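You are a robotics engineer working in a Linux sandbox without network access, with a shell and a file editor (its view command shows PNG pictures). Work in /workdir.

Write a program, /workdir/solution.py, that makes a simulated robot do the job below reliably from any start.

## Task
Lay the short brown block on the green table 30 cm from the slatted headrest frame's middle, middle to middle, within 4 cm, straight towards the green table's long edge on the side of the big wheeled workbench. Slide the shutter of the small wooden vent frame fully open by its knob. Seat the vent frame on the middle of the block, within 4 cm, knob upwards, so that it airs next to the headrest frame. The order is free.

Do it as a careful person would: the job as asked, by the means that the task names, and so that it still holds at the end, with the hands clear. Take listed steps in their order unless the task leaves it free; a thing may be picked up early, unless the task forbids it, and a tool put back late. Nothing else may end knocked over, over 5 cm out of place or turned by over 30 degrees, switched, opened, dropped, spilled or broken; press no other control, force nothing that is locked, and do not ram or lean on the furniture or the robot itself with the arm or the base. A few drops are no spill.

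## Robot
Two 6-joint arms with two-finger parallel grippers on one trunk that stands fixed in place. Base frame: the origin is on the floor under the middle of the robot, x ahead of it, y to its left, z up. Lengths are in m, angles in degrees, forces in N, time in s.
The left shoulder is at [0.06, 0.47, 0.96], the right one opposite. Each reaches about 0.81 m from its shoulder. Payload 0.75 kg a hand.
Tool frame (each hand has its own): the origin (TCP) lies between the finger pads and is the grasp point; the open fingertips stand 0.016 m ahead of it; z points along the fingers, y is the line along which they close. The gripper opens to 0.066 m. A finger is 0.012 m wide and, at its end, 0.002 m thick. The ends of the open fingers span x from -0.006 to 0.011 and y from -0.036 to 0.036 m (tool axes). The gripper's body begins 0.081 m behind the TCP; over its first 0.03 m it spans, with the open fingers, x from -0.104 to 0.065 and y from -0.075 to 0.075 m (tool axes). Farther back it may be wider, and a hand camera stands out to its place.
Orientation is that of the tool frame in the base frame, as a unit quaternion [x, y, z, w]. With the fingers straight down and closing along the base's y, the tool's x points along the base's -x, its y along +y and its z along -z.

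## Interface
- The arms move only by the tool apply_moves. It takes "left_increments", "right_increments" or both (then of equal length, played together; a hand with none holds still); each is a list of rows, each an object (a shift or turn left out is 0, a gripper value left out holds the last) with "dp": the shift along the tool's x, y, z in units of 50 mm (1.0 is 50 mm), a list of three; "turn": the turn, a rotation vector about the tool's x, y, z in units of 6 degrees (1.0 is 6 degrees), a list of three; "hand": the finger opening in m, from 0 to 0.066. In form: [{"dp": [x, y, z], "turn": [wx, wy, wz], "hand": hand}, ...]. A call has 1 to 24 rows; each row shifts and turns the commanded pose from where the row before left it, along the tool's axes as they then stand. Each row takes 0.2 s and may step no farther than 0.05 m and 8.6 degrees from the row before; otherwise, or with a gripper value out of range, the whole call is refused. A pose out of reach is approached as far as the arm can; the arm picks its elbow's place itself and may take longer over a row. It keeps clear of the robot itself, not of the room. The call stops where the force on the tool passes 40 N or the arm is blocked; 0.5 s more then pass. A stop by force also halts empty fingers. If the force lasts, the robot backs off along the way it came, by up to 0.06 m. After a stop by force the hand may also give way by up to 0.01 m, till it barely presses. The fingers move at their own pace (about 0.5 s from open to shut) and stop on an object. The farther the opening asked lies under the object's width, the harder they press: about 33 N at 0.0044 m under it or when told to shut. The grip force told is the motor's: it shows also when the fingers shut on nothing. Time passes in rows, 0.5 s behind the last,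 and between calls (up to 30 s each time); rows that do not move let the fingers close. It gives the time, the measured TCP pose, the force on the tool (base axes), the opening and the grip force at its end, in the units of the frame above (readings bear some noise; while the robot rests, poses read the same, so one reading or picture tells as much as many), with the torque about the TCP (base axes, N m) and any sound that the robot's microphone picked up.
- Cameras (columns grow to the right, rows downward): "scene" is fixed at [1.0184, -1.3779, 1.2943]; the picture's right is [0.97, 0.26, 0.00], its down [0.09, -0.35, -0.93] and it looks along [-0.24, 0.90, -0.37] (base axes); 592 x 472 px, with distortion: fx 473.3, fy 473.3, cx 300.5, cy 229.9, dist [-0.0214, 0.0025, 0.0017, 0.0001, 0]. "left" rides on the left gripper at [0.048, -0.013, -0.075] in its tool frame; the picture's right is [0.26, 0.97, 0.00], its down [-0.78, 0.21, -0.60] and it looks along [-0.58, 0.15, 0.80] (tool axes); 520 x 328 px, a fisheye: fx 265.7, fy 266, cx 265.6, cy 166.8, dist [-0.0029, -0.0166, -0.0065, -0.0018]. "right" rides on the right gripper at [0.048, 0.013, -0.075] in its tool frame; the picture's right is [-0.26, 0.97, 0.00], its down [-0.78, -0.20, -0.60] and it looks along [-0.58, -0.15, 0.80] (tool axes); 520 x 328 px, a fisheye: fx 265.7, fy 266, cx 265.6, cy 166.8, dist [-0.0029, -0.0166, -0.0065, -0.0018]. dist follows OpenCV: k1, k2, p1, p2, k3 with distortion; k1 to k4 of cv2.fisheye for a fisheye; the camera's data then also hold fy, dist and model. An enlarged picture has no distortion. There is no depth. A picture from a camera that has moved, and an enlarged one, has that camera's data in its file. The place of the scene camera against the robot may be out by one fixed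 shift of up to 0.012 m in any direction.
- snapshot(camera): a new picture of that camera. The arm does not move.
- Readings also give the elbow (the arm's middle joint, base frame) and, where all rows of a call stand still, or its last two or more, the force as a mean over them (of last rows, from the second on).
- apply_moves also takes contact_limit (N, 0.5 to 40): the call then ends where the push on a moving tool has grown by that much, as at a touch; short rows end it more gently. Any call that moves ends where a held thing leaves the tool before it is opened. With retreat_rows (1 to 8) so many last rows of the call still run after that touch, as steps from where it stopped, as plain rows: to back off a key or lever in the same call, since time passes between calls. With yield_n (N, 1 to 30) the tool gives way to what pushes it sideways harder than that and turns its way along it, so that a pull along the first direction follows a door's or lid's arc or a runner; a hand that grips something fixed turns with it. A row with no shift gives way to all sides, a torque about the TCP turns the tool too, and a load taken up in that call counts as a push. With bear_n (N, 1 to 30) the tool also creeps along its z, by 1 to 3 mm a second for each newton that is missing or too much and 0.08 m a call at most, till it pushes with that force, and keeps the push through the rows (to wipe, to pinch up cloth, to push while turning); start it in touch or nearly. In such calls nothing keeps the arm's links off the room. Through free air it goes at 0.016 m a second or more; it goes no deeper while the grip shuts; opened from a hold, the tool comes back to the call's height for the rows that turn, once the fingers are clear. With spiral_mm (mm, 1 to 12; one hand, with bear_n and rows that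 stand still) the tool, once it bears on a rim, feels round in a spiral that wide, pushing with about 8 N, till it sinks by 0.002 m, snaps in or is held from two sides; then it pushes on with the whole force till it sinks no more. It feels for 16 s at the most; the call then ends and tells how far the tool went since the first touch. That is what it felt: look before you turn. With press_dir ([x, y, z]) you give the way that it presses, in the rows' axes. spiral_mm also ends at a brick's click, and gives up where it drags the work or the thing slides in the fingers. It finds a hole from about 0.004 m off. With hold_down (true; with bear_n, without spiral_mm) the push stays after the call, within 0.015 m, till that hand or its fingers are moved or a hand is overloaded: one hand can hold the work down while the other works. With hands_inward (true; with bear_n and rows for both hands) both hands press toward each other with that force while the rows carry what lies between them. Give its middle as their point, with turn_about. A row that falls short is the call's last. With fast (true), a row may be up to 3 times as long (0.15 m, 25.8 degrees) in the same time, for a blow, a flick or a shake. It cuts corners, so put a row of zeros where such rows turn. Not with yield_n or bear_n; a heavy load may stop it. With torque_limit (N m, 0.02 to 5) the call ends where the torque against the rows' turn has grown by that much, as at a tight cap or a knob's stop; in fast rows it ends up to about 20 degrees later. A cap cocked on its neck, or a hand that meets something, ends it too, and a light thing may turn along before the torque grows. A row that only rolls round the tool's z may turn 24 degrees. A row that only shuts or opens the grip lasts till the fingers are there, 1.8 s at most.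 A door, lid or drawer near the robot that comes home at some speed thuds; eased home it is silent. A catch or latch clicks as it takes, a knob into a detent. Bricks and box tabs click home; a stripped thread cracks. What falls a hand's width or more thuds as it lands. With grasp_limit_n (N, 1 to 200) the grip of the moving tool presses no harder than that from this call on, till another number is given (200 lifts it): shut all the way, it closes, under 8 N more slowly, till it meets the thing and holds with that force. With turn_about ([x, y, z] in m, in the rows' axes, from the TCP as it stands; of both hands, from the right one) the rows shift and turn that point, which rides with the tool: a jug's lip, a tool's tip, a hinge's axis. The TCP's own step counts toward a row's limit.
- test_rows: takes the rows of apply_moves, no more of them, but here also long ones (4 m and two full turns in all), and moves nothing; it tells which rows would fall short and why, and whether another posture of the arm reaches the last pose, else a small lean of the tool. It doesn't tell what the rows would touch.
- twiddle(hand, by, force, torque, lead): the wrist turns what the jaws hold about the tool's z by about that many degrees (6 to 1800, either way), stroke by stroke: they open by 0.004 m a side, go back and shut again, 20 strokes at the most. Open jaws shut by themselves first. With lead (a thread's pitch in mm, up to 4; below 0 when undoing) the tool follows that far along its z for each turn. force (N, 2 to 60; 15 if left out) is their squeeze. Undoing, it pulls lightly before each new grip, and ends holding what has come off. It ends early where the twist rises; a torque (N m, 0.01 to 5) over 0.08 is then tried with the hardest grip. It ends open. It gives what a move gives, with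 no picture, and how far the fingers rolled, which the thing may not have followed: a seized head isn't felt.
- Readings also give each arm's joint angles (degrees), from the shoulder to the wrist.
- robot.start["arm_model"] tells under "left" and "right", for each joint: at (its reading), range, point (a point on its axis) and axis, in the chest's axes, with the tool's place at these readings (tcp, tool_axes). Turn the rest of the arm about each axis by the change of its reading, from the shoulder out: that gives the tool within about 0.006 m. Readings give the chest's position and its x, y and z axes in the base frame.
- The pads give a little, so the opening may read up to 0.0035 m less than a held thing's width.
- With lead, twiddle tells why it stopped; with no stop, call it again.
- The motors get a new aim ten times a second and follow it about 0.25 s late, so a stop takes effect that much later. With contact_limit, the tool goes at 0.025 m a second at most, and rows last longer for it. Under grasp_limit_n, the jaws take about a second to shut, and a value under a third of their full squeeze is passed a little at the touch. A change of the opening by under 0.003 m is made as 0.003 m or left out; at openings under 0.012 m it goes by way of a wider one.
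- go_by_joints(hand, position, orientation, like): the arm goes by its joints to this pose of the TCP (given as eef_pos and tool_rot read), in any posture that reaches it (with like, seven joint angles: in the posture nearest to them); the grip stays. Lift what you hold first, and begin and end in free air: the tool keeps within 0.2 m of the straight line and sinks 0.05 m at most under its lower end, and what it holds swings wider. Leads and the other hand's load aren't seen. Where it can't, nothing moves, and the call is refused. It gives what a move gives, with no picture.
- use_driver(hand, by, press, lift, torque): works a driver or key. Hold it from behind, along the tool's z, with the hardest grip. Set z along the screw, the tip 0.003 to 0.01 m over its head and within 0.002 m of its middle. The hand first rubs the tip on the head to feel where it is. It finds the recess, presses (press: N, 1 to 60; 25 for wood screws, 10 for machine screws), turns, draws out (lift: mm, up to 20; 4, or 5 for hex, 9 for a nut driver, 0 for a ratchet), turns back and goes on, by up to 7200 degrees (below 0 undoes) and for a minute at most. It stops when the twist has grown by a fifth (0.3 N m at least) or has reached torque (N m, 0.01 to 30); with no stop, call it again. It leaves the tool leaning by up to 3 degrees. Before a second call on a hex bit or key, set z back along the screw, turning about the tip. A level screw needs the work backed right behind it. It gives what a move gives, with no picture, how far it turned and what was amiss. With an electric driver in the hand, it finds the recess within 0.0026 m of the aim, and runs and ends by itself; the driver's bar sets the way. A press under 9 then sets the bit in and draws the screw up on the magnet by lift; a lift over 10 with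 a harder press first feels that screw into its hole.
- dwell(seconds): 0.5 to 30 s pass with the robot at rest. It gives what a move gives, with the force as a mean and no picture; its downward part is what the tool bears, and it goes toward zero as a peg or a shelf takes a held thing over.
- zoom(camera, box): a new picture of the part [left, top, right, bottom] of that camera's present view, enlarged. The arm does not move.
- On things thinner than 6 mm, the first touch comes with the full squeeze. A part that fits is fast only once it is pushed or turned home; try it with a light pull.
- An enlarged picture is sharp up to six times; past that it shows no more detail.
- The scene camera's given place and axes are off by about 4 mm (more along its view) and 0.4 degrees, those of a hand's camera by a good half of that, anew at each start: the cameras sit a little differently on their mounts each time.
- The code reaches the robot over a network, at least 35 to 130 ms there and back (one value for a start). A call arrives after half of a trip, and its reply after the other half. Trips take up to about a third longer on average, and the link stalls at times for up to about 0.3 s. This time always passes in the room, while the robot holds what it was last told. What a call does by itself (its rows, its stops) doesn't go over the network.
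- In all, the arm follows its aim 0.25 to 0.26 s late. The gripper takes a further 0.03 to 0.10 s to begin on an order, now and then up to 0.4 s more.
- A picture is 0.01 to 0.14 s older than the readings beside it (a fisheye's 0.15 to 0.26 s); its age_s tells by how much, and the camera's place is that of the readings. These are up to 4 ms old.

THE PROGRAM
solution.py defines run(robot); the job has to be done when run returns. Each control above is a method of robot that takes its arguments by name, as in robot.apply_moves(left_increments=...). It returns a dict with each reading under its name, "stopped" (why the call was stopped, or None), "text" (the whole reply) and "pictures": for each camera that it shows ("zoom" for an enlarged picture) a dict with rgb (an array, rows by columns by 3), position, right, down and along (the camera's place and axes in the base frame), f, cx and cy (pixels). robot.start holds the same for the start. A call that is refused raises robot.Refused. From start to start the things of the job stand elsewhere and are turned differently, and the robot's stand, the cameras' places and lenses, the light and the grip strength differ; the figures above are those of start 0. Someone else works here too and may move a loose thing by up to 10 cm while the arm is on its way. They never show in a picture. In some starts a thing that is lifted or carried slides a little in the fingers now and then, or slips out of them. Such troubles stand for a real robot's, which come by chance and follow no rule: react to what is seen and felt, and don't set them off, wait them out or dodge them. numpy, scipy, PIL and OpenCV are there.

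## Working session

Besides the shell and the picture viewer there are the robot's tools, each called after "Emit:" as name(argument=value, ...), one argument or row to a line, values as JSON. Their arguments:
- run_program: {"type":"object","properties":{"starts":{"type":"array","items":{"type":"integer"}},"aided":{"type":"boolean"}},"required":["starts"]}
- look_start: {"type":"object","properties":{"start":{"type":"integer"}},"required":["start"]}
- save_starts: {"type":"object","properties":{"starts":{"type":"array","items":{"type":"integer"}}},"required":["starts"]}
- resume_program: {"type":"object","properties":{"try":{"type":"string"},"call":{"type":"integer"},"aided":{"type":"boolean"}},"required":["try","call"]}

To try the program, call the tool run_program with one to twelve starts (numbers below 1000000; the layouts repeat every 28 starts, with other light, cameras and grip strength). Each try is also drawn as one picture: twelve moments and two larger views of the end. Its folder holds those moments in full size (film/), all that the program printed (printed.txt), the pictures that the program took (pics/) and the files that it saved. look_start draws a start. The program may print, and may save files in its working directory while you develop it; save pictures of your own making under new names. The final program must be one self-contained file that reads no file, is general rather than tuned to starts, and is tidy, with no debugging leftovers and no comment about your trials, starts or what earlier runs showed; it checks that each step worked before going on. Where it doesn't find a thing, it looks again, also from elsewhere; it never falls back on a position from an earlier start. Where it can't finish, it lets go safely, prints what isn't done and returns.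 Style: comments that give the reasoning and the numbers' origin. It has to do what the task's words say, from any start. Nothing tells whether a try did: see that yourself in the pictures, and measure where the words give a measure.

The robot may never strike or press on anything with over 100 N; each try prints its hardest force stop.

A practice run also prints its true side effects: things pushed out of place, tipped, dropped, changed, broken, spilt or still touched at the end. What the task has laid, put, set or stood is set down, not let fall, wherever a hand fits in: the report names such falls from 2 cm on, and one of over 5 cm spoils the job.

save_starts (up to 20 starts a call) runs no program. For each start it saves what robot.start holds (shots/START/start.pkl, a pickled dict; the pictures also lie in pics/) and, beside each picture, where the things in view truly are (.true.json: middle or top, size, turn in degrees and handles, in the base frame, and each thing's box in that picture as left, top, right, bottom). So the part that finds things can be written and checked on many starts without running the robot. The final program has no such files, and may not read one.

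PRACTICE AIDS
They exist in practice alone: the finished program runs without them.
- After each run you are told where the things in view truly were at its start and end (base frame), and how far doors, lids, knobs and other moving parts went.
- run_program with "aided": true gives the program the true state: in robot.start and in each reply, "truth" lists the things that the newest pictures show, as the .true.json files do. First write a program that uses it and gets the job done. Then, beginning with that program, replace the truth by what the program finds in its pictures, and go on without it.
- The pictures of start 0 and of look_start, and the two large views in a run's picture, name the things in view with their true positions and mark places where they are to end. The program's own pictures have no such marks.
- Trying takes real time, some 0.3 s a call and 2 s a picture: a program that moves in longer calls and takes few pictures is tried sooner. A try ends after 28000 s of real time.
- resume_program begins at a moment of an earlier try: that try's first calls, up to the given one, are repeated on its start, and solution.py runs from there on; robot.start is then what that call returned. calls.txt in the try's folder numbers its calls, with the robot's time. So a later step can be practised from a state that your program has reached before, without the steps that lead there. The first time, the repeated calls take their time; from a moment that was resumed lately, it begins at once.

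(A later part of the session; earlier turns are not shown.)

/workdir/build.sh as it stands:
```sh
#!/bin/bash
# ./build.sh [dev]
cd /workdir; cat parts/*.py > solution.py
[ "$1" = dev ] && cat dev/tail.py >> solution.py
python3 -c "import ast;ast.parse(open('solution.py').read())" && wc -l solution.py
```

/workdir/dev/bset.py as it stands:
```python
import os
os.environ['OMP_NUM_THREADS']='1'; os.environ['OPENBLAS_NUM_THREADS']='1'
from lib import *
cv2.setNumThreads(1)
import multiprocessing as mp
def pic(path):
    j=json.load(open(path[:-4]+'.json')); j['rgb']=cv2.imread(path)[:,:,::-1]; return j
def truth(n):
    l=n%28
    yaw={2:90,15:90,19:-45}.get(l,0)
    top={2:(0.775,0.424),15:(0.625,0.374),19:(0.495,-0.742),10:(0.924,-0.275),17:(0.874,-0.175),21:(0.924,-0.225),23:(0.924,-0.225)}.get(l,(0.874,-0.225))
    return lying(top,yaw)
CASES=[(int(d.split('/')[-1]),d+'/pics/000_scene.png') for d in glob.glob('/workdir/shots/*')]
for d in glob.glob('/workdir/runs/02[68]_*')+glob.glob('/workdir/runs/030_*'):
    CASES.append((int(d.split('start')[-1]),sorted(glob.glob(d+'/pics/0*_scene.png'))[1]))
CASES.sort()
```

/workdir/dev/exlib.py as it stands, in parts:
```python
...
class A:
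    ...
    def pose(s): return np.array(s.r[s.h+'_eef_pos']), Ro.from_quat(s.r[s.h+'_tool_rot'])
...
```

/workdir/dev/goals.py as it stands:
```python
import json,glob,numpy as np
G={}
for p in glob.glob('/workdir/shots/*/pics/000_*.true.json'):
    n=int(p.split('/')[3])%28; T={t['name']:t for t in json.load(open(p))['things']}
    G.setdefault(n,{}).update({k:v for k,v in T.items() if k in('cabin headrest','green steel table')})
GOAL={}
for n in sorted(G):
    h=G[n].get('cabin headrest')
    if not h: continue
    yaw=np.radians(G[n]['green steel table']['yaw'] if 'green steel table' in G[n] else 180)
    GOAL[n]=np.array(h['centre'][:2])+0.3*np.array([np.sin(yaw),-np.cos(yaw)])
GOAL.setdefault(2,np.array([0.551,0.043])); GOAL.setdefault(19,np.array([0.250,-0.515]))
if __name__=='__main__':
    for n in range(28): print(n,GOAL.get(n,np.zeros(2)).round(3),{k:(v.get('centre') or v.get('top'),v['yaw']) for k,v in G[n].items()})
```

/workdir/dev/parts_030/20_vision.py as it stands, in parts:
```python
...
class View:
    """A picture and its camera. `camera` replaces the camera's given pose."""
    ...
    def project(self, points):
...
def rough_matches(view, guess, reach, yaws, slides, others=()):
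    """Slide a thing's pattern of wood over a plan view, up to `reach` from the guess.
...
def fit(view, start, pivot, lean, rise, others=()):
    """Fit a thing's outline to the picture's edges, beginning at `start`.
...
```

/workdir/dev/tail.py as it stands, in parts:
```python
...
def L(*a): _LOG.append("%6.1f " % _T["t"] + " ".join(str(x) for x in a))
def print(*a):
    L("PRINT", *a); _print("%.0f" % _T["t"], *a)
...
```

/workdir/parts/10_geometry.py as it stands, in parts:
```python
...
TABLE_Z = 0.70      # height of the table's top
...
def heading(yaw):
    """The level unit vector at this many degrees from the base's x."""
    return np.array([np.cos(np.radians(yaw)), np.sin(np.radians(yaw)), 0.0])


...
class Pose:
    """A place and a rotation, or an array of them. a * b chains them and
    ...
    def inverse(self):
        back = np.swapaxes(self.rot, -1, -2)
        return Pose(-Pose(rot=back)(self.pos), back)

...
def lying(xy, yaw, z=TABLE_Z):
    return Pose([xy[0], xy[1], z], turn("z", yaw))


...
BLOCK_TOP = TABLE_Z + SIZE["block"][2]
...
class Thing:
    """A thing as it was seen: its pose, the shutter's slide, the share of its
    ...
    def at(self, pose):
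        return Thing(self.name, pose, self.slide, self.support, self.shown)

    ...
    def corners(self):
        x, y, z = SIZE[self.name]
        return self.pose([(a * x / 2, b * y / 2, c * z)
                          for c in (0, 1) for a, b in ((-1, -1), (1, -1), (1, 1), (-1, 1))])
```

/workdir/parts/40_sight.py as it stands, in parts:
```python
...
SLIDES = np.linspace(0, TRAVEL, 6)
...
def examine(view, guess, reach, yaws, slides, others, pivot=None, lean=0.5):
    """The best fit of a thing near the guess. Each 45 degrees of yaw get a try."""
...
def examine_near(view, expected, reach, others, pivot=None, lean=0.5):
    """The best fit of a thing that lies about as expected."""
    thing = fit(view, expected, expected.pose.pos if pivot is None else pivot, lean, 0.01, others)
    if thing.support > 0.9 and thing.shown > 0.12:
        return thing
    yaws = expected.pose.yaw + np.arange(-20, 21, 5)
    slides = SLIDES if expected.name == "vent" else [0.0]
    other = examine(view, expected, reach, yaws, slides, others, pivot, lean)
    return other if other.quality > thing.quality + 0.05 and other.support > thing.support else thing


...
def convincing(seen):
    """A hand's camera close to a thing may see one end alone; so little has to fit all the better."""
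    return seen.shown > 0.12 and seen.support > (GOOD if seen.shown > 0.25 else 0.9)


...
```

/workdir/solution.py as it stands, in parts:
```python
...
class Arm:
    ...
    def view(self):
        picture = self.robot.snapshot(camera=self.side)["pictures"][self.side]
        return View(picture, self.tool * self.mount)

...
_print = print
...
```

```bash
cd /workdir/dev; cat > t28.py <<'E'
from bset import *
for f in ('023','034','048'):
    v=View(pic(f'/workdir/runs/038_start19/pics/{f}_right.png'))
    c={'023':(0.395,-0.491),'034':(0.395,-0.491),'048':(0.358,-0.408)}[f]
    best=max((fit(v,Thing('block',lying(np.array(c)+d*heading(139)[:2],139)),v.camera.pos,3,0.01) for d in np.arange(-0.03,0.031,0.01)),key=lambda t:t.support)
    print(f,'best',best.pose.pos,best.support,best.shown)
    B=lying(best.pose.pos,best.pose.yaw)
    for d in (-0.025,-0.018,0,0.018,0.025):
        e=Thing('block',B*Pose([d,0,0]))
        t=fit(v,e,v.camera.pos,3,0.01)
        r=next(rough_matches(v,e,0.05,e.pose.yaw+np.arange(-20,21,5),[0.0]),None)
        o=examine_near(v,e,0.05,[],v.camera.pos,3.0)
        print('  ',d,'fit',B.inverse()(t.pose.pos),round(t.support,2),'rough',r and B.inverse()(r.pose.pos),r and round(r.support,2),'near',B.inverse()(o.pose.pos),round(o.support,2),round(o.shown,2))
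E
python3 t28.py
```

```text
023 best [ 0.395 -0.488  0.704] 0.7551020408163265 0.6901408450704225
   -0.025 fit [-0.017 -0.     0.004] 0.55 rough [-0.002 -0.001  0.   ] 0.29 near [-0.     0.     0.004] 0.75 0.7
   -0.018 fit [-0.016 -0.     0.004] 0.55 rough [-0.001 -0.001  0.   ] 0.29 near [-0.     0.     0.004] 0.75 0.7
   0 fit [-0.     0.     0.004] 0.74 rough [-0.059  0.     0.   ] 0.3 near [-0.     0.     0.004] 0.74 0.7
   0.018 fit [ 0.016 -0.     0.005] 0.54 rough [-0.002 -0.002  0.   ] 0.29 near [-0.     0.     0.004] 0.75 0.7
   0.025 fit [ 0.033 -0.     0.006] 0.62 rough [-0.001 -0.002  0.   ] 0.29 near [-0.     0.     0.004] 0.75 0.7
034 best [ 0.392 -0.489  0.703] 1.0 0.6549295774647887
   -0.025 fit [-0.017 -0.     0.003] 0.76 rough [-0.019 -0.     0.   ] 0.62 near [-0.017 -0.     0.003] 0.76 0.71
   -0.018 fit [-0.    -0.     0.003] 1.0 rough [-0.018  0.     0.   ] 0.61 near [-0.    -0.     0.003] 1.0 0.65
   0 fit [0.    0.    0.003] 1.0 rough [0. 0. 0.] 0.61 near [0.    0.    0.003] 1.0 0.65
   0.018 fit [0.018 0.    0.003] 0.82 rough [-0.041  0.     0.   ] 0.61 near [0.018 0.    0.003] 0.82 0.58
   0.025 fit [0.026 0.    0.003] 0.81 rough [-0.029 -0.     0.   ] 0.61 near [0.026 0.    0.003] 0.81 0.56
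048 best [ 0.355 -0.405  0.703] 1.0 0.5538461538461539
   -0.025 fit [-0.023  0.     0.003] 0.7 rough [-0.002 -0.001  0.   ] 0.53 near [0.    0.    0.003] 1.0 0.55
   -0.018 fit [-0.016  0.     0.003] 0.74 rough [-0.001 -0.001  0.   ] 0.54 near [0.    0.    0.003] 1.0 0.55
   0 fit [0.    0.    0.003] 1.0 rough [0. 0. 0.] 0.54 near [0.    0.    0.003] 1.0 0.55
   0.018 fit [0.019 0.    0.003] 0.76 rough [-0.005  0.001  0.   ] 0.53 near [ 0.    -0.     0.003] 1.0 0.55
   0.025 fit [0.026 0.    0.003] 0.74 rough [-0.003  0.001  0.   ] 0.53 near [ 0.    -0.     0.003] 1.0 0.55
```

```bash
cd /workdir; python3 - <<'E'
p='parts/40_sight.py'; s=open(p).read()
a='''    thing = fit(view, expected, expected.pose.pos if pivot is None else pivot, lean, 0.01, others)
    if thing.support > 0.9 and thing.shown > 0.12:
        return thing
    yaws = expected.pose.yaw + np.arange(-20, 21, 5)
'''
b='''    thing = Thing(expected.name, expected.pose)
    # With an end out of view, the long sides fit anywhere along it, and the other end is missed from 14 mm on.
    for lengthwise in (0, -0.02, 0.02):
        start = expected.at(expected.pose * Pose([lengthwise, 0, 0]))
        other = fit(view, start, start.pose.pos if pivot is None else pivot, lean, 0.01, others)
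        borne_more = other.support * other.shown > thing.support * thing.shown + 0.03
        if not lengthwise or (borne_more and other.support > thing.support):
            thing = other
        if thing.support > 0.9 and thing.shown > 0.12:
            return thing
    yaws = expected.pose.yaw + np.arange(-20, 21, 5)
'''
assert a in s; open(p,'w').write(s.replace(a,b))
E
cd dev; cat > t29.py <<'E'
from bset import *
import re
def old_near(view, expected, reach, others, pivot=None, lean=0.5):
    thing = fit(view, expected, expected.pose.pos if pivot is None else pivot, lean, 0.01, others)
    if thing.support > 0.9 and thing.shown > 0.12:
        return thing
    yaws = expected.pose.yaw + np.arange(-20, 21, 5)
    slides = SLIDES if expected.name == "vent" else [0.0]
    other = examine(view, expected, reach, yaws, slides, others, pivot, lean)
    return other if other.quality > thing.quality + 0.05 and other.support > thing.support else thing
J=[]
for log in sorted(glob.glob('/workdir/runs/0[23]*/dev.log')):
    d=os.path.dirname(log); L=open(log).read().split('\n')
    pics=[p for p in sorted(glob.glob(d+'/pics/*_left.png')+glob.glob(d+'/pics/*_right.png')) if '/000_' not in p]
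    snaps=[k for k,l in enumerate(L) if re.search(r"snapshot \{'camera': '(left|right)'",l)]
    if len(pics)!=len(snaps): continue
    for p,k in zip(pics,snaps):
        m=re.search(r'near (\w+) \[(.*?)\] yaw (\S+) tilt (\S+) slide (\S+) sup (\S+)',L[k+1])
        if m and m[1]!='headrest' and any('PLAN' in l for l in L[max(k-4,0):k]) and float(m[6])>0.6:
            J.append((p,m[1],np.array(m[2].split(),float),float(m[3]),float(m[5])))
print(len(J)); rng=np.random.default_rng(0); J=[J[k] for k in rng.permutation(len(J))[:130]]
def one(j):
    p,name,pos,yaw,slide=j; v=View(pic(p)); piv=v.camera.pos; rng=np.random.default_rng(1)
    z=BLOCK_TOP if pos[2]>0.715 else TABLE_Z
    starts=[Thing(name,lying(pos,yaw,z)*Pose([x,y,0]),slide) for x in (-0.02,0,0.02) for y in (-0.02,0,0.02)]
    ref=max((fit(v,s,piv,3,0.01) for s in starts),key=lambda t:t.support**2*t.shown); ref=fit(v,ref,piv,1,0.003)
    if ref.support<0.7: return []
    out=[]
    for k in range(4):
        a=rng.uniform(0,360); e=Thing(name,lying(ref.pose.pos+rng.uniform(0.008,0.025)*heading(a),ref.pose.yaw+rng.normal()*2,ref.pose.pos[2]),slide)
        row=[]
        for f in (old_near,examine_near):
            t=f(v,e,0.05,[],piv,3.0); err=np.linalg.norm(v.project(t.corners()[4:].mean(0))-v.project(ref.corners()[4:].mean(0)))*np.linalg.norm(ref.pose.pos-piv)/266
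            row.append(0 if convincing(t) and err<0.007 else 2 if convincing(t) else 1)
        out.append((name,*row,p))
    return out
with mp.Pool(2) as P: R=sum(P.map(one,J),[])
import collections
print(collections.Counter(r[:3] for r in R))
for r in R:
    if r[2]>r[1]: print(r)
E
time python3 t29.py
```

```text
203
Counter({('vent', 0, 0): 327, ('block', 0, 0): 181, ('vent', 1, 0): 7, ('vent', 2, 0): 1, ('block', 2, 0): 1, ('vent', 1, 1): 1, ('block', 2, 2): 1, ('block', 1, 0): 1})
real	1m13.353s
user	2m7.193s
sys	0m5.990s
```

```bash
cd /workdir; sed -n '/^def examine_near/,/^def floor_of/p' parts/40_sight.py; ./build.sh dev; cat >> solution.py <<'E'
_fb = find_boards
def find_boards(view, middle, others):
    out = _fb(view, middle, others)
    _print("boards", view.model, out and (out.pos, out.yaw))
    return out if view.model == "fisheye" else None
E
```

```text
def examine_near(view, expected, reach, others, pivot=None, lean=0.5):
    """The best fit of a thing that lies about as expected."""
    thing = Thing(expected.name, expected.pose)
    # With an end out of view, the long sides fit anywhere along it, and the other end is missed from 14 mm on.
    for lengthwise in (0, -0.02, 0.02):
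        start = expected.at(expected.pose * Pose([lengthwise, 0, 0]))
        other = fit(view, start, start.pose.pos if pivot is None else pivot, lean, 0.01, others)
        borne_more = other.support * other.shown > thing.support * thing.shown + 0.03
        if not lengthwise or (borne_more and other.support > thing.support):
            thing = other
        if thing.support > 0.9 and thing.shown > 0.12:
            return thing
    yaws = expected.pose.yaw + np.arange(-20, 21, 5)
    slides = SLIDES if expected.name == "vent" else [0.0]
    other = examine(view, expected, reach, yaws, slides, others, pivot, lean)
    return other if other.quality > thing.quality + 0.05 and other.support > thing.support else thing


def floor_of(thing):
1590 solution.py
```

Emit:
run_program(
  starts=[343,15],
  aided=true,
)

```text
start 343: the program ran to its end; ended at 152 s after 121 calls; force stops 0; side effects: none; picture: runs/039_start343/film.png
truly, at the start (base frame, m): seasoned sample middle [0.495, -0.065, 0.712], turned -176.0 degrees; green steel table top [0.874, -0.225, 0.7], turned 180.0 degrees; second vent shutter middle [0.475, 0.181, 0.719], slid to 0.0 (shut 0.0, open 0.115); sliding vent middle [0.417, 0.181, 0.714], turned -180.0 degrees
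truly, at the end (base frame, m): seasoned sample middle [0.533, 0.009, 0.712], turned -147.0 degrees; green steel table top [0.874, -0.225, 0.7], turned 180.0 degrees; second vent shutter middle [0.488, -0.024, 0.744], slid to 0.115 (shut 0.0, open 0.115); sliding vent middle [0.536, 0.007, 0.739], turned -147.0 degrees
truly, parts that move: second vent shutter slides from 0 (shut) to 115 (open) mm: 0 at the start, 0 to 115 on the way, 115 at the end
boards radial (array([ 0.7422, -0.046 ,  0.7   ]), np.float64(2.5))
boards fisheye (array([ 0.7582, -0.03  ,  0.7   ]), np.float64(1.5000000000000002))
goal [0.5309 0.0112 0.7   ] table 0.3 boards 1.5
30 Carrying the block with the right hand.
68 Opening the shutter with the left hand.
104 Carrying the vent with the left hand.
150 The job is done.
calls 121 cpu 19

start 15: the program ran to its end; ended at 198 s after 161 calls; force stops 0; side effects: none; picture: runs/039_start15/film.png
truly, at the start (base frame, m): seasoned sample middle [0.568, 0.134, 0.712], turned 133.0 degrees; green steel table top [0.625, 0.374, 0.7], turned -90.0 degrees; second vent shutter middle [0.262, -0.062, 0.719], slid to 0.0 (shut 0.0, open 0.115); sliding vent middle [0.308, -0.097, 0.714], turned -37.0 degrees
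truly, at the end (base frame, m): seasoned sample middle [0.583, -0.074, 0.712], turned 57.0 degrees; green steel table top [0.625, 0.374, 0.7], turned -90.0 degrees; second vent shutter middle [0.57, -0.127, 0.744], slid to 0.115 (shut 0.0, open 0.115); sliding vent middle [0.588, -0.073, 0.739], turned -108.0 degrees
truly, parts that move: second vent shutter slides from 0 (shut) to 115 (open) mm: 0 at the start, 0 to 115 on the way, 115 at the end
boards radial (array([0.5296, 0.2371, 0.7   ]), np.float64(92.0))
boards fisheye None
boards fisheye None
boards fisheye (array([0.5216, 0.2371, 0.7   ]), np.float64(91.5))
goal [ 0.5816 -0.0831  0.7   ] table 90.3 boards 91.5
44 Carrying the block with the left hand.
84 Carrying the block with the right hand.
125 Opening the shutter with the right hand.
157 Carrying the vent with the right hand.
198 The job is done.
calls 161 cpu 20
```

```bash
cd /workdir; ./build.sh; md5sum solution.py; awk 'length>120' solution.py; grep -n "DBG\|environ\|open(\|pickle\|truth\|_print" solution.py; python3 -m pyflakes solution.py 2>&1 | head; python3 -c "import solution; print('ok')"; rm -rf __pycache__; cp -r parts dev/parts_040; cp solution.py dev/solution_040.py; grep -n "print(" solution.py
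```

```text
1512 solution.py
ce932306414d615214e8de58e7312548  solution.py
python3.13: No module named pyflakes
ok
614:            print(f"Refused: {refusal}")
1176:    print(f"Trouble: {what}.")
1395:        print(f"{'Dragging' if plan.drags else 'Carrying'} the {thing.name} with the {plan.arm.side} hand.")
1469:        print(f"Opening the shutter with the {arm.side} hand.")
1512:    print("Not done: " + ", ".join(job.undone) + "." if job.undone else "The job is done.")
```

Emit:
run_program(
  starts=[344,345,346,347,348,349,350,351,352,353,354,355],
)

```text
start 344: the program ran to its end; ended at 141 s after 119 calls; force stops 0; side effects: none; picture: runs/040_start344/film.png
truly, at the start (base frame, m): seasoned sample middle [0.52, -0.236, 0.712], turned -29.0 degrees; green steel table top [0.874, -0.225, 0.7], turned -180.0 degrees; second vent shutter middle [0.448, -0.053, 0.719], slid to 0.0 (shut 0.0, open 0.115); sliding vent middle [0.426, 0.001, 0.714], turned 112.0 degrees; cabin headrest middle [0.465, -0.6, 0.722], turned -180.0 degrees
truly, at the end (base frame, m): seasoned sample middle [0.47, -0.302, 0.712], turned -45.0 degrees; green steel table top [0.874, -0.225, 0.7], turned -180.0 degrees; second vent shutter middle [0.437, -0.26, 0.744], slid to 0.115 (shut 0.0, open 0.115); sliding vent middle [0.477, -0.301, 0.739], turned 135.0 degrees
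truly, parts that move: second vent shutter slides from 0 (shut) to 115 (open) mm: 0 at the start, 0 to 115 on the way, 115 at the end
Carrying the block with the right hand.
Opening the shutter with the right hand.
Carrying the vent with the right hand.
The job is done.

start 345: the program ran to its end; ended at 208 s after 169 calls; force stops 0; side effects: none; picture: runs/040_start345/film.png
truly, at the start (base frame, m): seasoned sample middle [0.618, -0.172, 0.712], turned 4.0 degrees; green steel table top [0.874, -0.225, 0.7], turned 180.0 degrees; second vent shutter middle [0.439, 0.056, 0.719], slid to 0.0 (shut 0.0, open 0.115); sliding vent middle [0.382, 0.066, 0.714], turned 170.0 degrees; cabin headrest middle [0.492, -0.466, 0.722], turned 180.0 degrees
truly, at the end (base frame, m): seasoned sample middle [0.497, -0.165, 0.712], turned -10.0 degrees; green steel table top [0.874, -0.225, 0.7], turned 180.0 degrees; second vent shutter middle [0.447, -0.158, 0.744], slid to 0.115 (shut 0.0, open 0.115); sliding vent middle [0.503, -0.168, 0.739], turned 170.0 degrees
truly, parts that move: second vent shutter slides from 0 (shut) to 115 (open) mm: 0 at the start, 0 to 115 on the way, 115 at the end
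Carrying the block with the right hand.
Opening the shutter with the left hand.
Carrying the vent with the right hand.
Trouble: the vent slipped out of the fingers.
Opening the shutter with the left hand.
Carrying the vent with the right hand.
The job is done.

start 346: the program ran to its end; ended at 203 s after 172 calls; force stops 0; side effects: none; picture: runs/040_start346/film.png
truly, at the start (base frame, m): seasoned sample middle [0.651, -0.165, 0.712], turned 117.0 degrees; green steel table top [0.924, -0.275, 0.7], turned 180.0 degrees; second vent shutter middle [0.508, 0.095, 0.719], slid to 0.0 (shut 0.0, open 0.115); sliding vent middle [0.45, 0.095, 0.714], turned 180.0 degrees
truly, at the end (base frame, m): seasoned sample middle [0.523, -0.101, 0.712], turned -178.0 degrees; green steel table top [0.924, -0.275, 0.7], turned 180.0 degrees; second vent shutter middle [0.472, -0.107, 0.744], slid to 0.115 (shut 0.0, open 0.115); sliding vent middle [0.529, -0.105, 0.739], turned -178.0 degrees
truly, parts that move: second vent shutter slides from 0 (shut) to 115 (open) mm: 0 at the start, 0 to 115 on the way, 115 at the end
Dragging the block with the right hand.
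Carrying the block with the right hand.
Opening the shutter with the left hand.
Carrying the vent with the right hand.
The job is done.

start 347: the program ran to its end; ended at 175 s after 142 calls; force stops 0; side effects: none; picture: runs/040_start347/film.png
truly, at the start (base frame, m): seasoned sample middle [0.551, -0.108, 0.712], turned -10.0 degrees; green steel table top [0.874, -0.225, 0.7], turned -180.0 degrees; second vent shutter middle [0.464, 0.162, 0.719], slid to 0.0 (shut 0.0, open 0.115); sliding vent middle [0.407, 0.17, 0.714], turned 172.0 degrees; cabin headrest middle [0.469, -0.405, 0.722], turned -180.0 degrees
truly, at the end (base frame, m): seasoned sample middle [0.475, -0.108, 0.712], turned -11.0 degrees; green steel table top [0.874, -0.225, 0.7], turned -180.0 degrees; second vent shutter middle [0.424, -0.096, 0.744], slid to 0.115 (shut 0.0, open 0.115); sliding vent middle [0.48, -0.107, 0.739], turned 169.0 degrees
truly, parts that move: second vent shutter slides from 0 (shut) to 115 (open) mm: 0 at the start, 0 to 115 on the way, 115 at the end
Carrying the block with the right hand.
Opening the shutter with the left hand.
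Carrying the vent with the left hand.
Carrying the vent with the right hand.
The job is done.

start 348: the program ran to its end; ended at 180 s after 148 calls; force stops 0; side effects: none; picture: runs/040_start348/film.png
truly, at the start (base frame, m): seasoned sample middle [0.624, -0.155, 0.712], turned 172.0 degrees; green steel table top [0.874, -0.225, 0.7], turned 180.0 degrees; second vent shutter middle [0.431, 0.139, 0.719], slid to 0.0 (shut 0.0, open 0.115); sliding vent middle [0.378, 0.162, 0.714], turned 157.0 degrees; cabin headrest middle [0.526, -0.394, 0.722], turned 180.0 degrees
truly, at the end (base frame, m): seasoned sample middle [0.53, -0.091, 0.712], turned -172.0 degrees; green steel table top [0.874, -0.225, 0.7], turned 180.0 degrees; second vent shutter middle [0.477, -0.098, 0.744], slid to 0.115 (shut 0.0, open 0.115); sliding vent middle [0.533, -0.091, 0.739], turned -173.0 degrees
truly, parts that move: second vent shutter slides from 0 (shut) to 115 (open) mm: 0 at the start, 0 to 115 on the way, 115 at the end
Carrying the block with the right hand.
Opening the shutter with the left hand.
Carrying the vent with the left hand.
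Carrying the vent with the right hand.
The job is done.

start 349: the program ran to its end; ended at 163 s after 133 calls; force stops 0; side effects: none; picture: runs/040_start349/film.png
truly, at the start (base frame, m): seasoned sample middle [0.561, -0.148, 0.712], turned 70.0 degrees; green steel table top [0.874, -0.225, 0.7], turned -180.0 degrees; second vent shutter middle [0.432, 0.062, 0.719], slid to 0.0 (shut 0.0, open 0.115); sliding vent middle [0.382, 0.091, 0.714], turned 150.0 degrees; cabin headrest middle [0.467, -0.489, 0.722], turned -180.0 degrees
truly, at the end (base frame, m): seasoned sample middle [0.47, -0.186, 0.712], turned 98.0 degrees; green steel table top [0.874, -0.225, 0.7], turned -180.0 degrees; second vent shutter middle [0.462, -0.13, 0.744], slid to 0.115 (shut 0.0, open 0.115); sliding vent middle [0.47, -0.186, 0.739], turned 99.0 degrees
truly, parts that move: second vent shutter slides from 0 (shut) to 115 (open) mm: 0 at the start, 0 to 115 on the way, 115 at the end
Carrying the block with the right hand.
Trouble: the block is not where it was seen.
Carrying the block with the right hand.
Opening the shutter with the left hand.
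Carrying the vent with the right hand.
The job is done.

start 350: the program ran to its end; ended at 188 s after 151 calls; force stops 0; side effects: none; picture: runs/040_start350/film.png
truly, at the start (base frame, m): seasoned sample middle [0.544, -0.009, 0.712], turned -9.0 degrees; second vent shutter middle [0.556, 0.196, 0.719], slid to 0.0 (shut 0.0, open 0.115); sliding vent middle [0.503, 0.173, 0.714], turned -157.0 degrees; cabin headrest middle [0.517, -0.4, 0.722], turned 180.0 degrees
truly, at the end (base frame, m): seasoned sample middle [0.519, -0.094, 0.712], turned 20.0 degrees; green steel table top [0.874, -0.225, 0.7], turned 180.0 degrees; second vent shutter middle [0.463, -0.117, 0.744], slid to 0.115 (shut 0.0, open 0.115); sliding vent middle [0.517, -0.097, 0.739], turned -160.0 degrees
truly, parts that move: second vent shutter slides from 0 (shut) to 115 (open) mm: 0 at the start, 0 to 115 on the way, 115 at the end
Dragging the block with the right hand.
Carrying the block with the right hand.
Opening the shutter with the left hand.
Trouble: the vent is not where it was seen.
Opening the shutter with the left hand.
Carrying the vent with the left hand.
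The job is done.

start 351: the program ran to its end; ended at 209 s after 166 calls; force stops 0; side effects: none; picture: runs/040_start351/film.png
truly, at the start (base frame, m): seasoned sample middle [0.568, 0.134, 0.712], turned 133.0 degrees; green steel table top [0.625, 0.374, 0.7], turned -90.0 degrees; second vent shutter middle [0.262, -0.062, 0.719], slid to 0.0 (shut 0.0, open 0.115); sliding vent middle [0.308, -0.097, 0.714], turned -37.0 degrees
truly, at the end (base frame, m): seasoned sample middle [0.577, -0.077, 0.712], turned 58.0 degrees; green steel table top [0.625, 0.374, 0.7], turned -90.0 degrees; second vent shutter middle [0.554, -0.129, 0.744], slid to 0.1149 (shut 0.0, open 0.115); sliding vent middle [0.583, -0.08, 0.739], turned -122.0 degrees
truly, parts that move: second vent shutter slides from 0 (shut) to 115 (open) mm: 0 at the start, 0 to 115 on the way, 114.9 at the end
Carrying the block with the left hand.
Carrying the block with the right hand.
Opening the shutter with the right hand.
Carrying the vent with the right hand.
Trouble: the vent is not where it was seen.
Carrying the vent with the right hand.
The job is done.

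start 352: the program ran to its end; ended at 174 s after 141 calls; force stops 0; side effects: none; picture: runs/040_start352/film.png
truly, at the start (base frame, m): seasoned sample middle [0.624, -0.174, 0.712], turned 141.0 degrees; green steel table top [0.874, -0.225, 0.7], turned 180.0 degrees; second vent shutter middle [0.46, 0.044, 0.719], slid to 0.0 (shut 0.0, open 0.115); sliding vent middle [0.41, 0.073, 0.714], turned 150.0 degrees; cabin headrest middle [0.521, -0.51, 0.722], turned 180.0 degrees
truly, at the end (base frame, m): seasoned sample middle [0.523, -0.212, 0.712], turned 155.0 degrees; green steel table top [0.874, -0.225, 0.7], turned 180.0 degrees; second vent shutter middle [0.472, -0.187, 0.744], slid to 0.115 (shut 0.0, open 0.115); sliding vent middle [0.524, -0.211, 0.739], turned 156.0 degrees
truly, parts that move: second vent shutter slides from 0 (shut) to 115 (open) mm: 0 at the start, 0 to 115 on the way, 115 at the end
Dragging the block with the right hand.
Carrying the block with the right hand.
Opening the shutter with the left hand.
Carrying the vent with the right hand.
The job is done.

start 353: the program ran to its end; ended at 136 s after 117 calls; force stops 0; side effects: none; picture: runs/040_start353/film.png
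truly, at the start (base frame, m): seasoned sample middle [0.528, -0.085, 0.712], turned 33.0 degrees; green steel table top [0.874, -0.175, 0.7], turned -180.0 degrees; second vent shutter middle [0.443, 0.163, 0.719], slid to 0.0 (shut 0.0, open 0.115); sliding vent middle [0.392, 0.191, 0.714], turned 151.0 degrees; cabin headrest middle [0.397, -0.349, 0.722], turned -180.0 degrees
truly, at the end (base frame, m): seasoned sample middle [0.396, -0.049, 0.712], turned 4.0 degrees; green steel table top [0.874, -0.175, 0.7], turned -180.0 degrees; second vent shutter middle [0.343, -0.055, 0.744], slid to 0.115 (shut 0.0, open 0.115); sliding vent middle [0.4, -0.051, 0.739], turned -176.0 degrees
truly, parts that move: second vent shutter slides from 0 (shut) to 115 (open) mm: 0 at the start, 0 to 115 on the way, 115 at the end
Carrying the block with the right hand.
Opening the shutter with the left hand.
Carrying the vent with the left hand.
The job is done.

start 354: the program ran to its end; ended at 161 s after 133 calls; force stops 0; side effects: none; picture: runs/040_start354/film.png
truly, at the start (base frame, m): seasoned sample middle [0.588, -0.035, 0.712], turned -85.0 degrees; green steel table top [0.874, -0.225, 0.7], turned 180.0 degrees; second vent shutter middle [0.458, 0.226, 0.719], slid to 0.0 (shut 0.0, open 0.115); sliding vent middle [0.4, 0.226, 0.714], turned 180.0 degrees; cabin headrest middle [0.465, -0.323, 0.722], turned 180.0 degrees
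truly, at the end (base frame, m): seasoned sample middle [0.469, -0.024, 0.712], turned -12.0 degrees; green steel table top [0.874, -0.225, 0.7], turned 180.0 degrees; second vent shutter middle [0.413, -0.017, 0.744], slid to 0.1148 (shut 0.0, open 0.115); sliding vent middle [0.469, -0.029, 0.739], turned 168.0 degrees
truly, parts that move: second vent shutter slides from 0 (shut) to 115 (open) mm: 0 at the start, 0 to 115 on the way, 114.8 at the end
Dragging the block with the right hand.
Trouble: the block is not where it was seen.
Carrying the block with the left hand.
Opening the shutter with the left hand.
Carrying the vent with the left hand.
The job is done.

start 355: the program ran to its end; ended at 154 s after 119 calls; force stops 0; side effects: none; picture: runs/040_start355/film.png
truly, at the start (base frame, m): seasoned sample middle [0.395, -0.491, 0.712], turned 139.0 degrees; second vent shutter middle [0.42, -0.137, 0.719], slid to 0.0 (shut 0.0, open 0.115); sliding vent middle [0.367, -0.162, 0.714], turned -155.0 degrees; cabin headrest middle [0.038, -0.727, 0.722], turned 135.0 degrees
truly, at the end (base frame, m): seasoned sample middle [0.25, -0.522, 0.712], turned 154.0 degrees; green steel table top [0.494, -0.742, 0.7], turned 135.0 degrees; second vent shutter middle [0.214, -0.484, 0.744], slid to 0.115 (shut 0.0, open 0.115); sliding vent middle [0.257, -0.522, 0.739], turned 138.0 degrees
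truly, parts that move: second vent shutter slides from 0 (shut) to 115 (open) mm: 0 at the start, 0 to 115 on the way, 115 at the end
Carrying the block with the right hand.
Opening the shutter with the right hand.
Carrying the vent with the right hand.
The job is done.
```

```bash
cd /workdir; md5sum solution.py; ls runs/040_start345; cat > dev/check.py <<'E'
import sys; sys.path.insert(0,'/workdir/dev')
from goals import GOAL
import numpy as np
def check(rows):
    for n,b,v,s in rows:
        g=GOAL[n%28]; print(n,'goal',g.round(3),'block off %.0f mm'%(1e3*np.linalg.norm(np.array(b)-g)),'vent off %.0f mm'%(1e3*np.linalg.norm(np.array(b)-v)),'shutter',s)
E
cd dev; python3 - <<'E'
from check import check
check([(344,(.47,-.302),(.477,-.301),115),(345,(.497,-.165),(.503,-.168),115),(346,(.523,-.101),(.529,-.105),115),(347,(.475,-.108),(.48,-.107),115),(348,(.53,-.091),(.533,-.091),115),(349,(.47,-.186),(.47,-.186),115),(350,(.519,-.094),(.517,-.097),115),(351,(.577,-.077),(.583,-.08),114.9),(352,(.523,-.212),(.524,-.211),115),(353,(.396,-.049),(.4,-.051),115),(354,(.469,-.024),(.469,-.029),114.8),(355,(.25,-.522),(.257,-.522),115)])
E
```

```text
ce932306414d615214e8de58e7312548  solution.py
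calls.txt
film
film.png
pics
printed.txt
solution.py
344 goal [ 0.465 -0.3  ] block off 5 mm vent off 7 mm shutter 115
345 goal [ 0.492 -0.166] block off 5 mm vent off 7 mm shutter 115
346 goal [ 0.507 -0.094] block off 17 mm vent off 7 mm shutter 115
347 goal [ 0.469 -0.105] block off 7 mm vent off 5 mm shutter 115
348 goal [ 0.526 -0.094] block off 5 mm vent off 3 mm shutter 115
349 goal [ 0.467 -0.189] block off 4 mm vent off 0 mm shutter 115
350 goal [ 0.517 -0.1  ] block off 6 mm vent off 4 mm shutter 115Traceback (most recent call last):
  File "<stdin>", line 2, in <module>
  File "/workdir/dev/check.py", line 6, in check
    g=GOAL[n%28]; print(n,'goal',g.round(3),'block off %.0f mm'%(1e3*np.linalg.norm(np.array(b)-g)),'vent off %.0f mm'%(1e3*np.linalg.norm(np.array(b)-v)),'shutter',s)
      ~~~~^^^^^^
KeyError: 15
```

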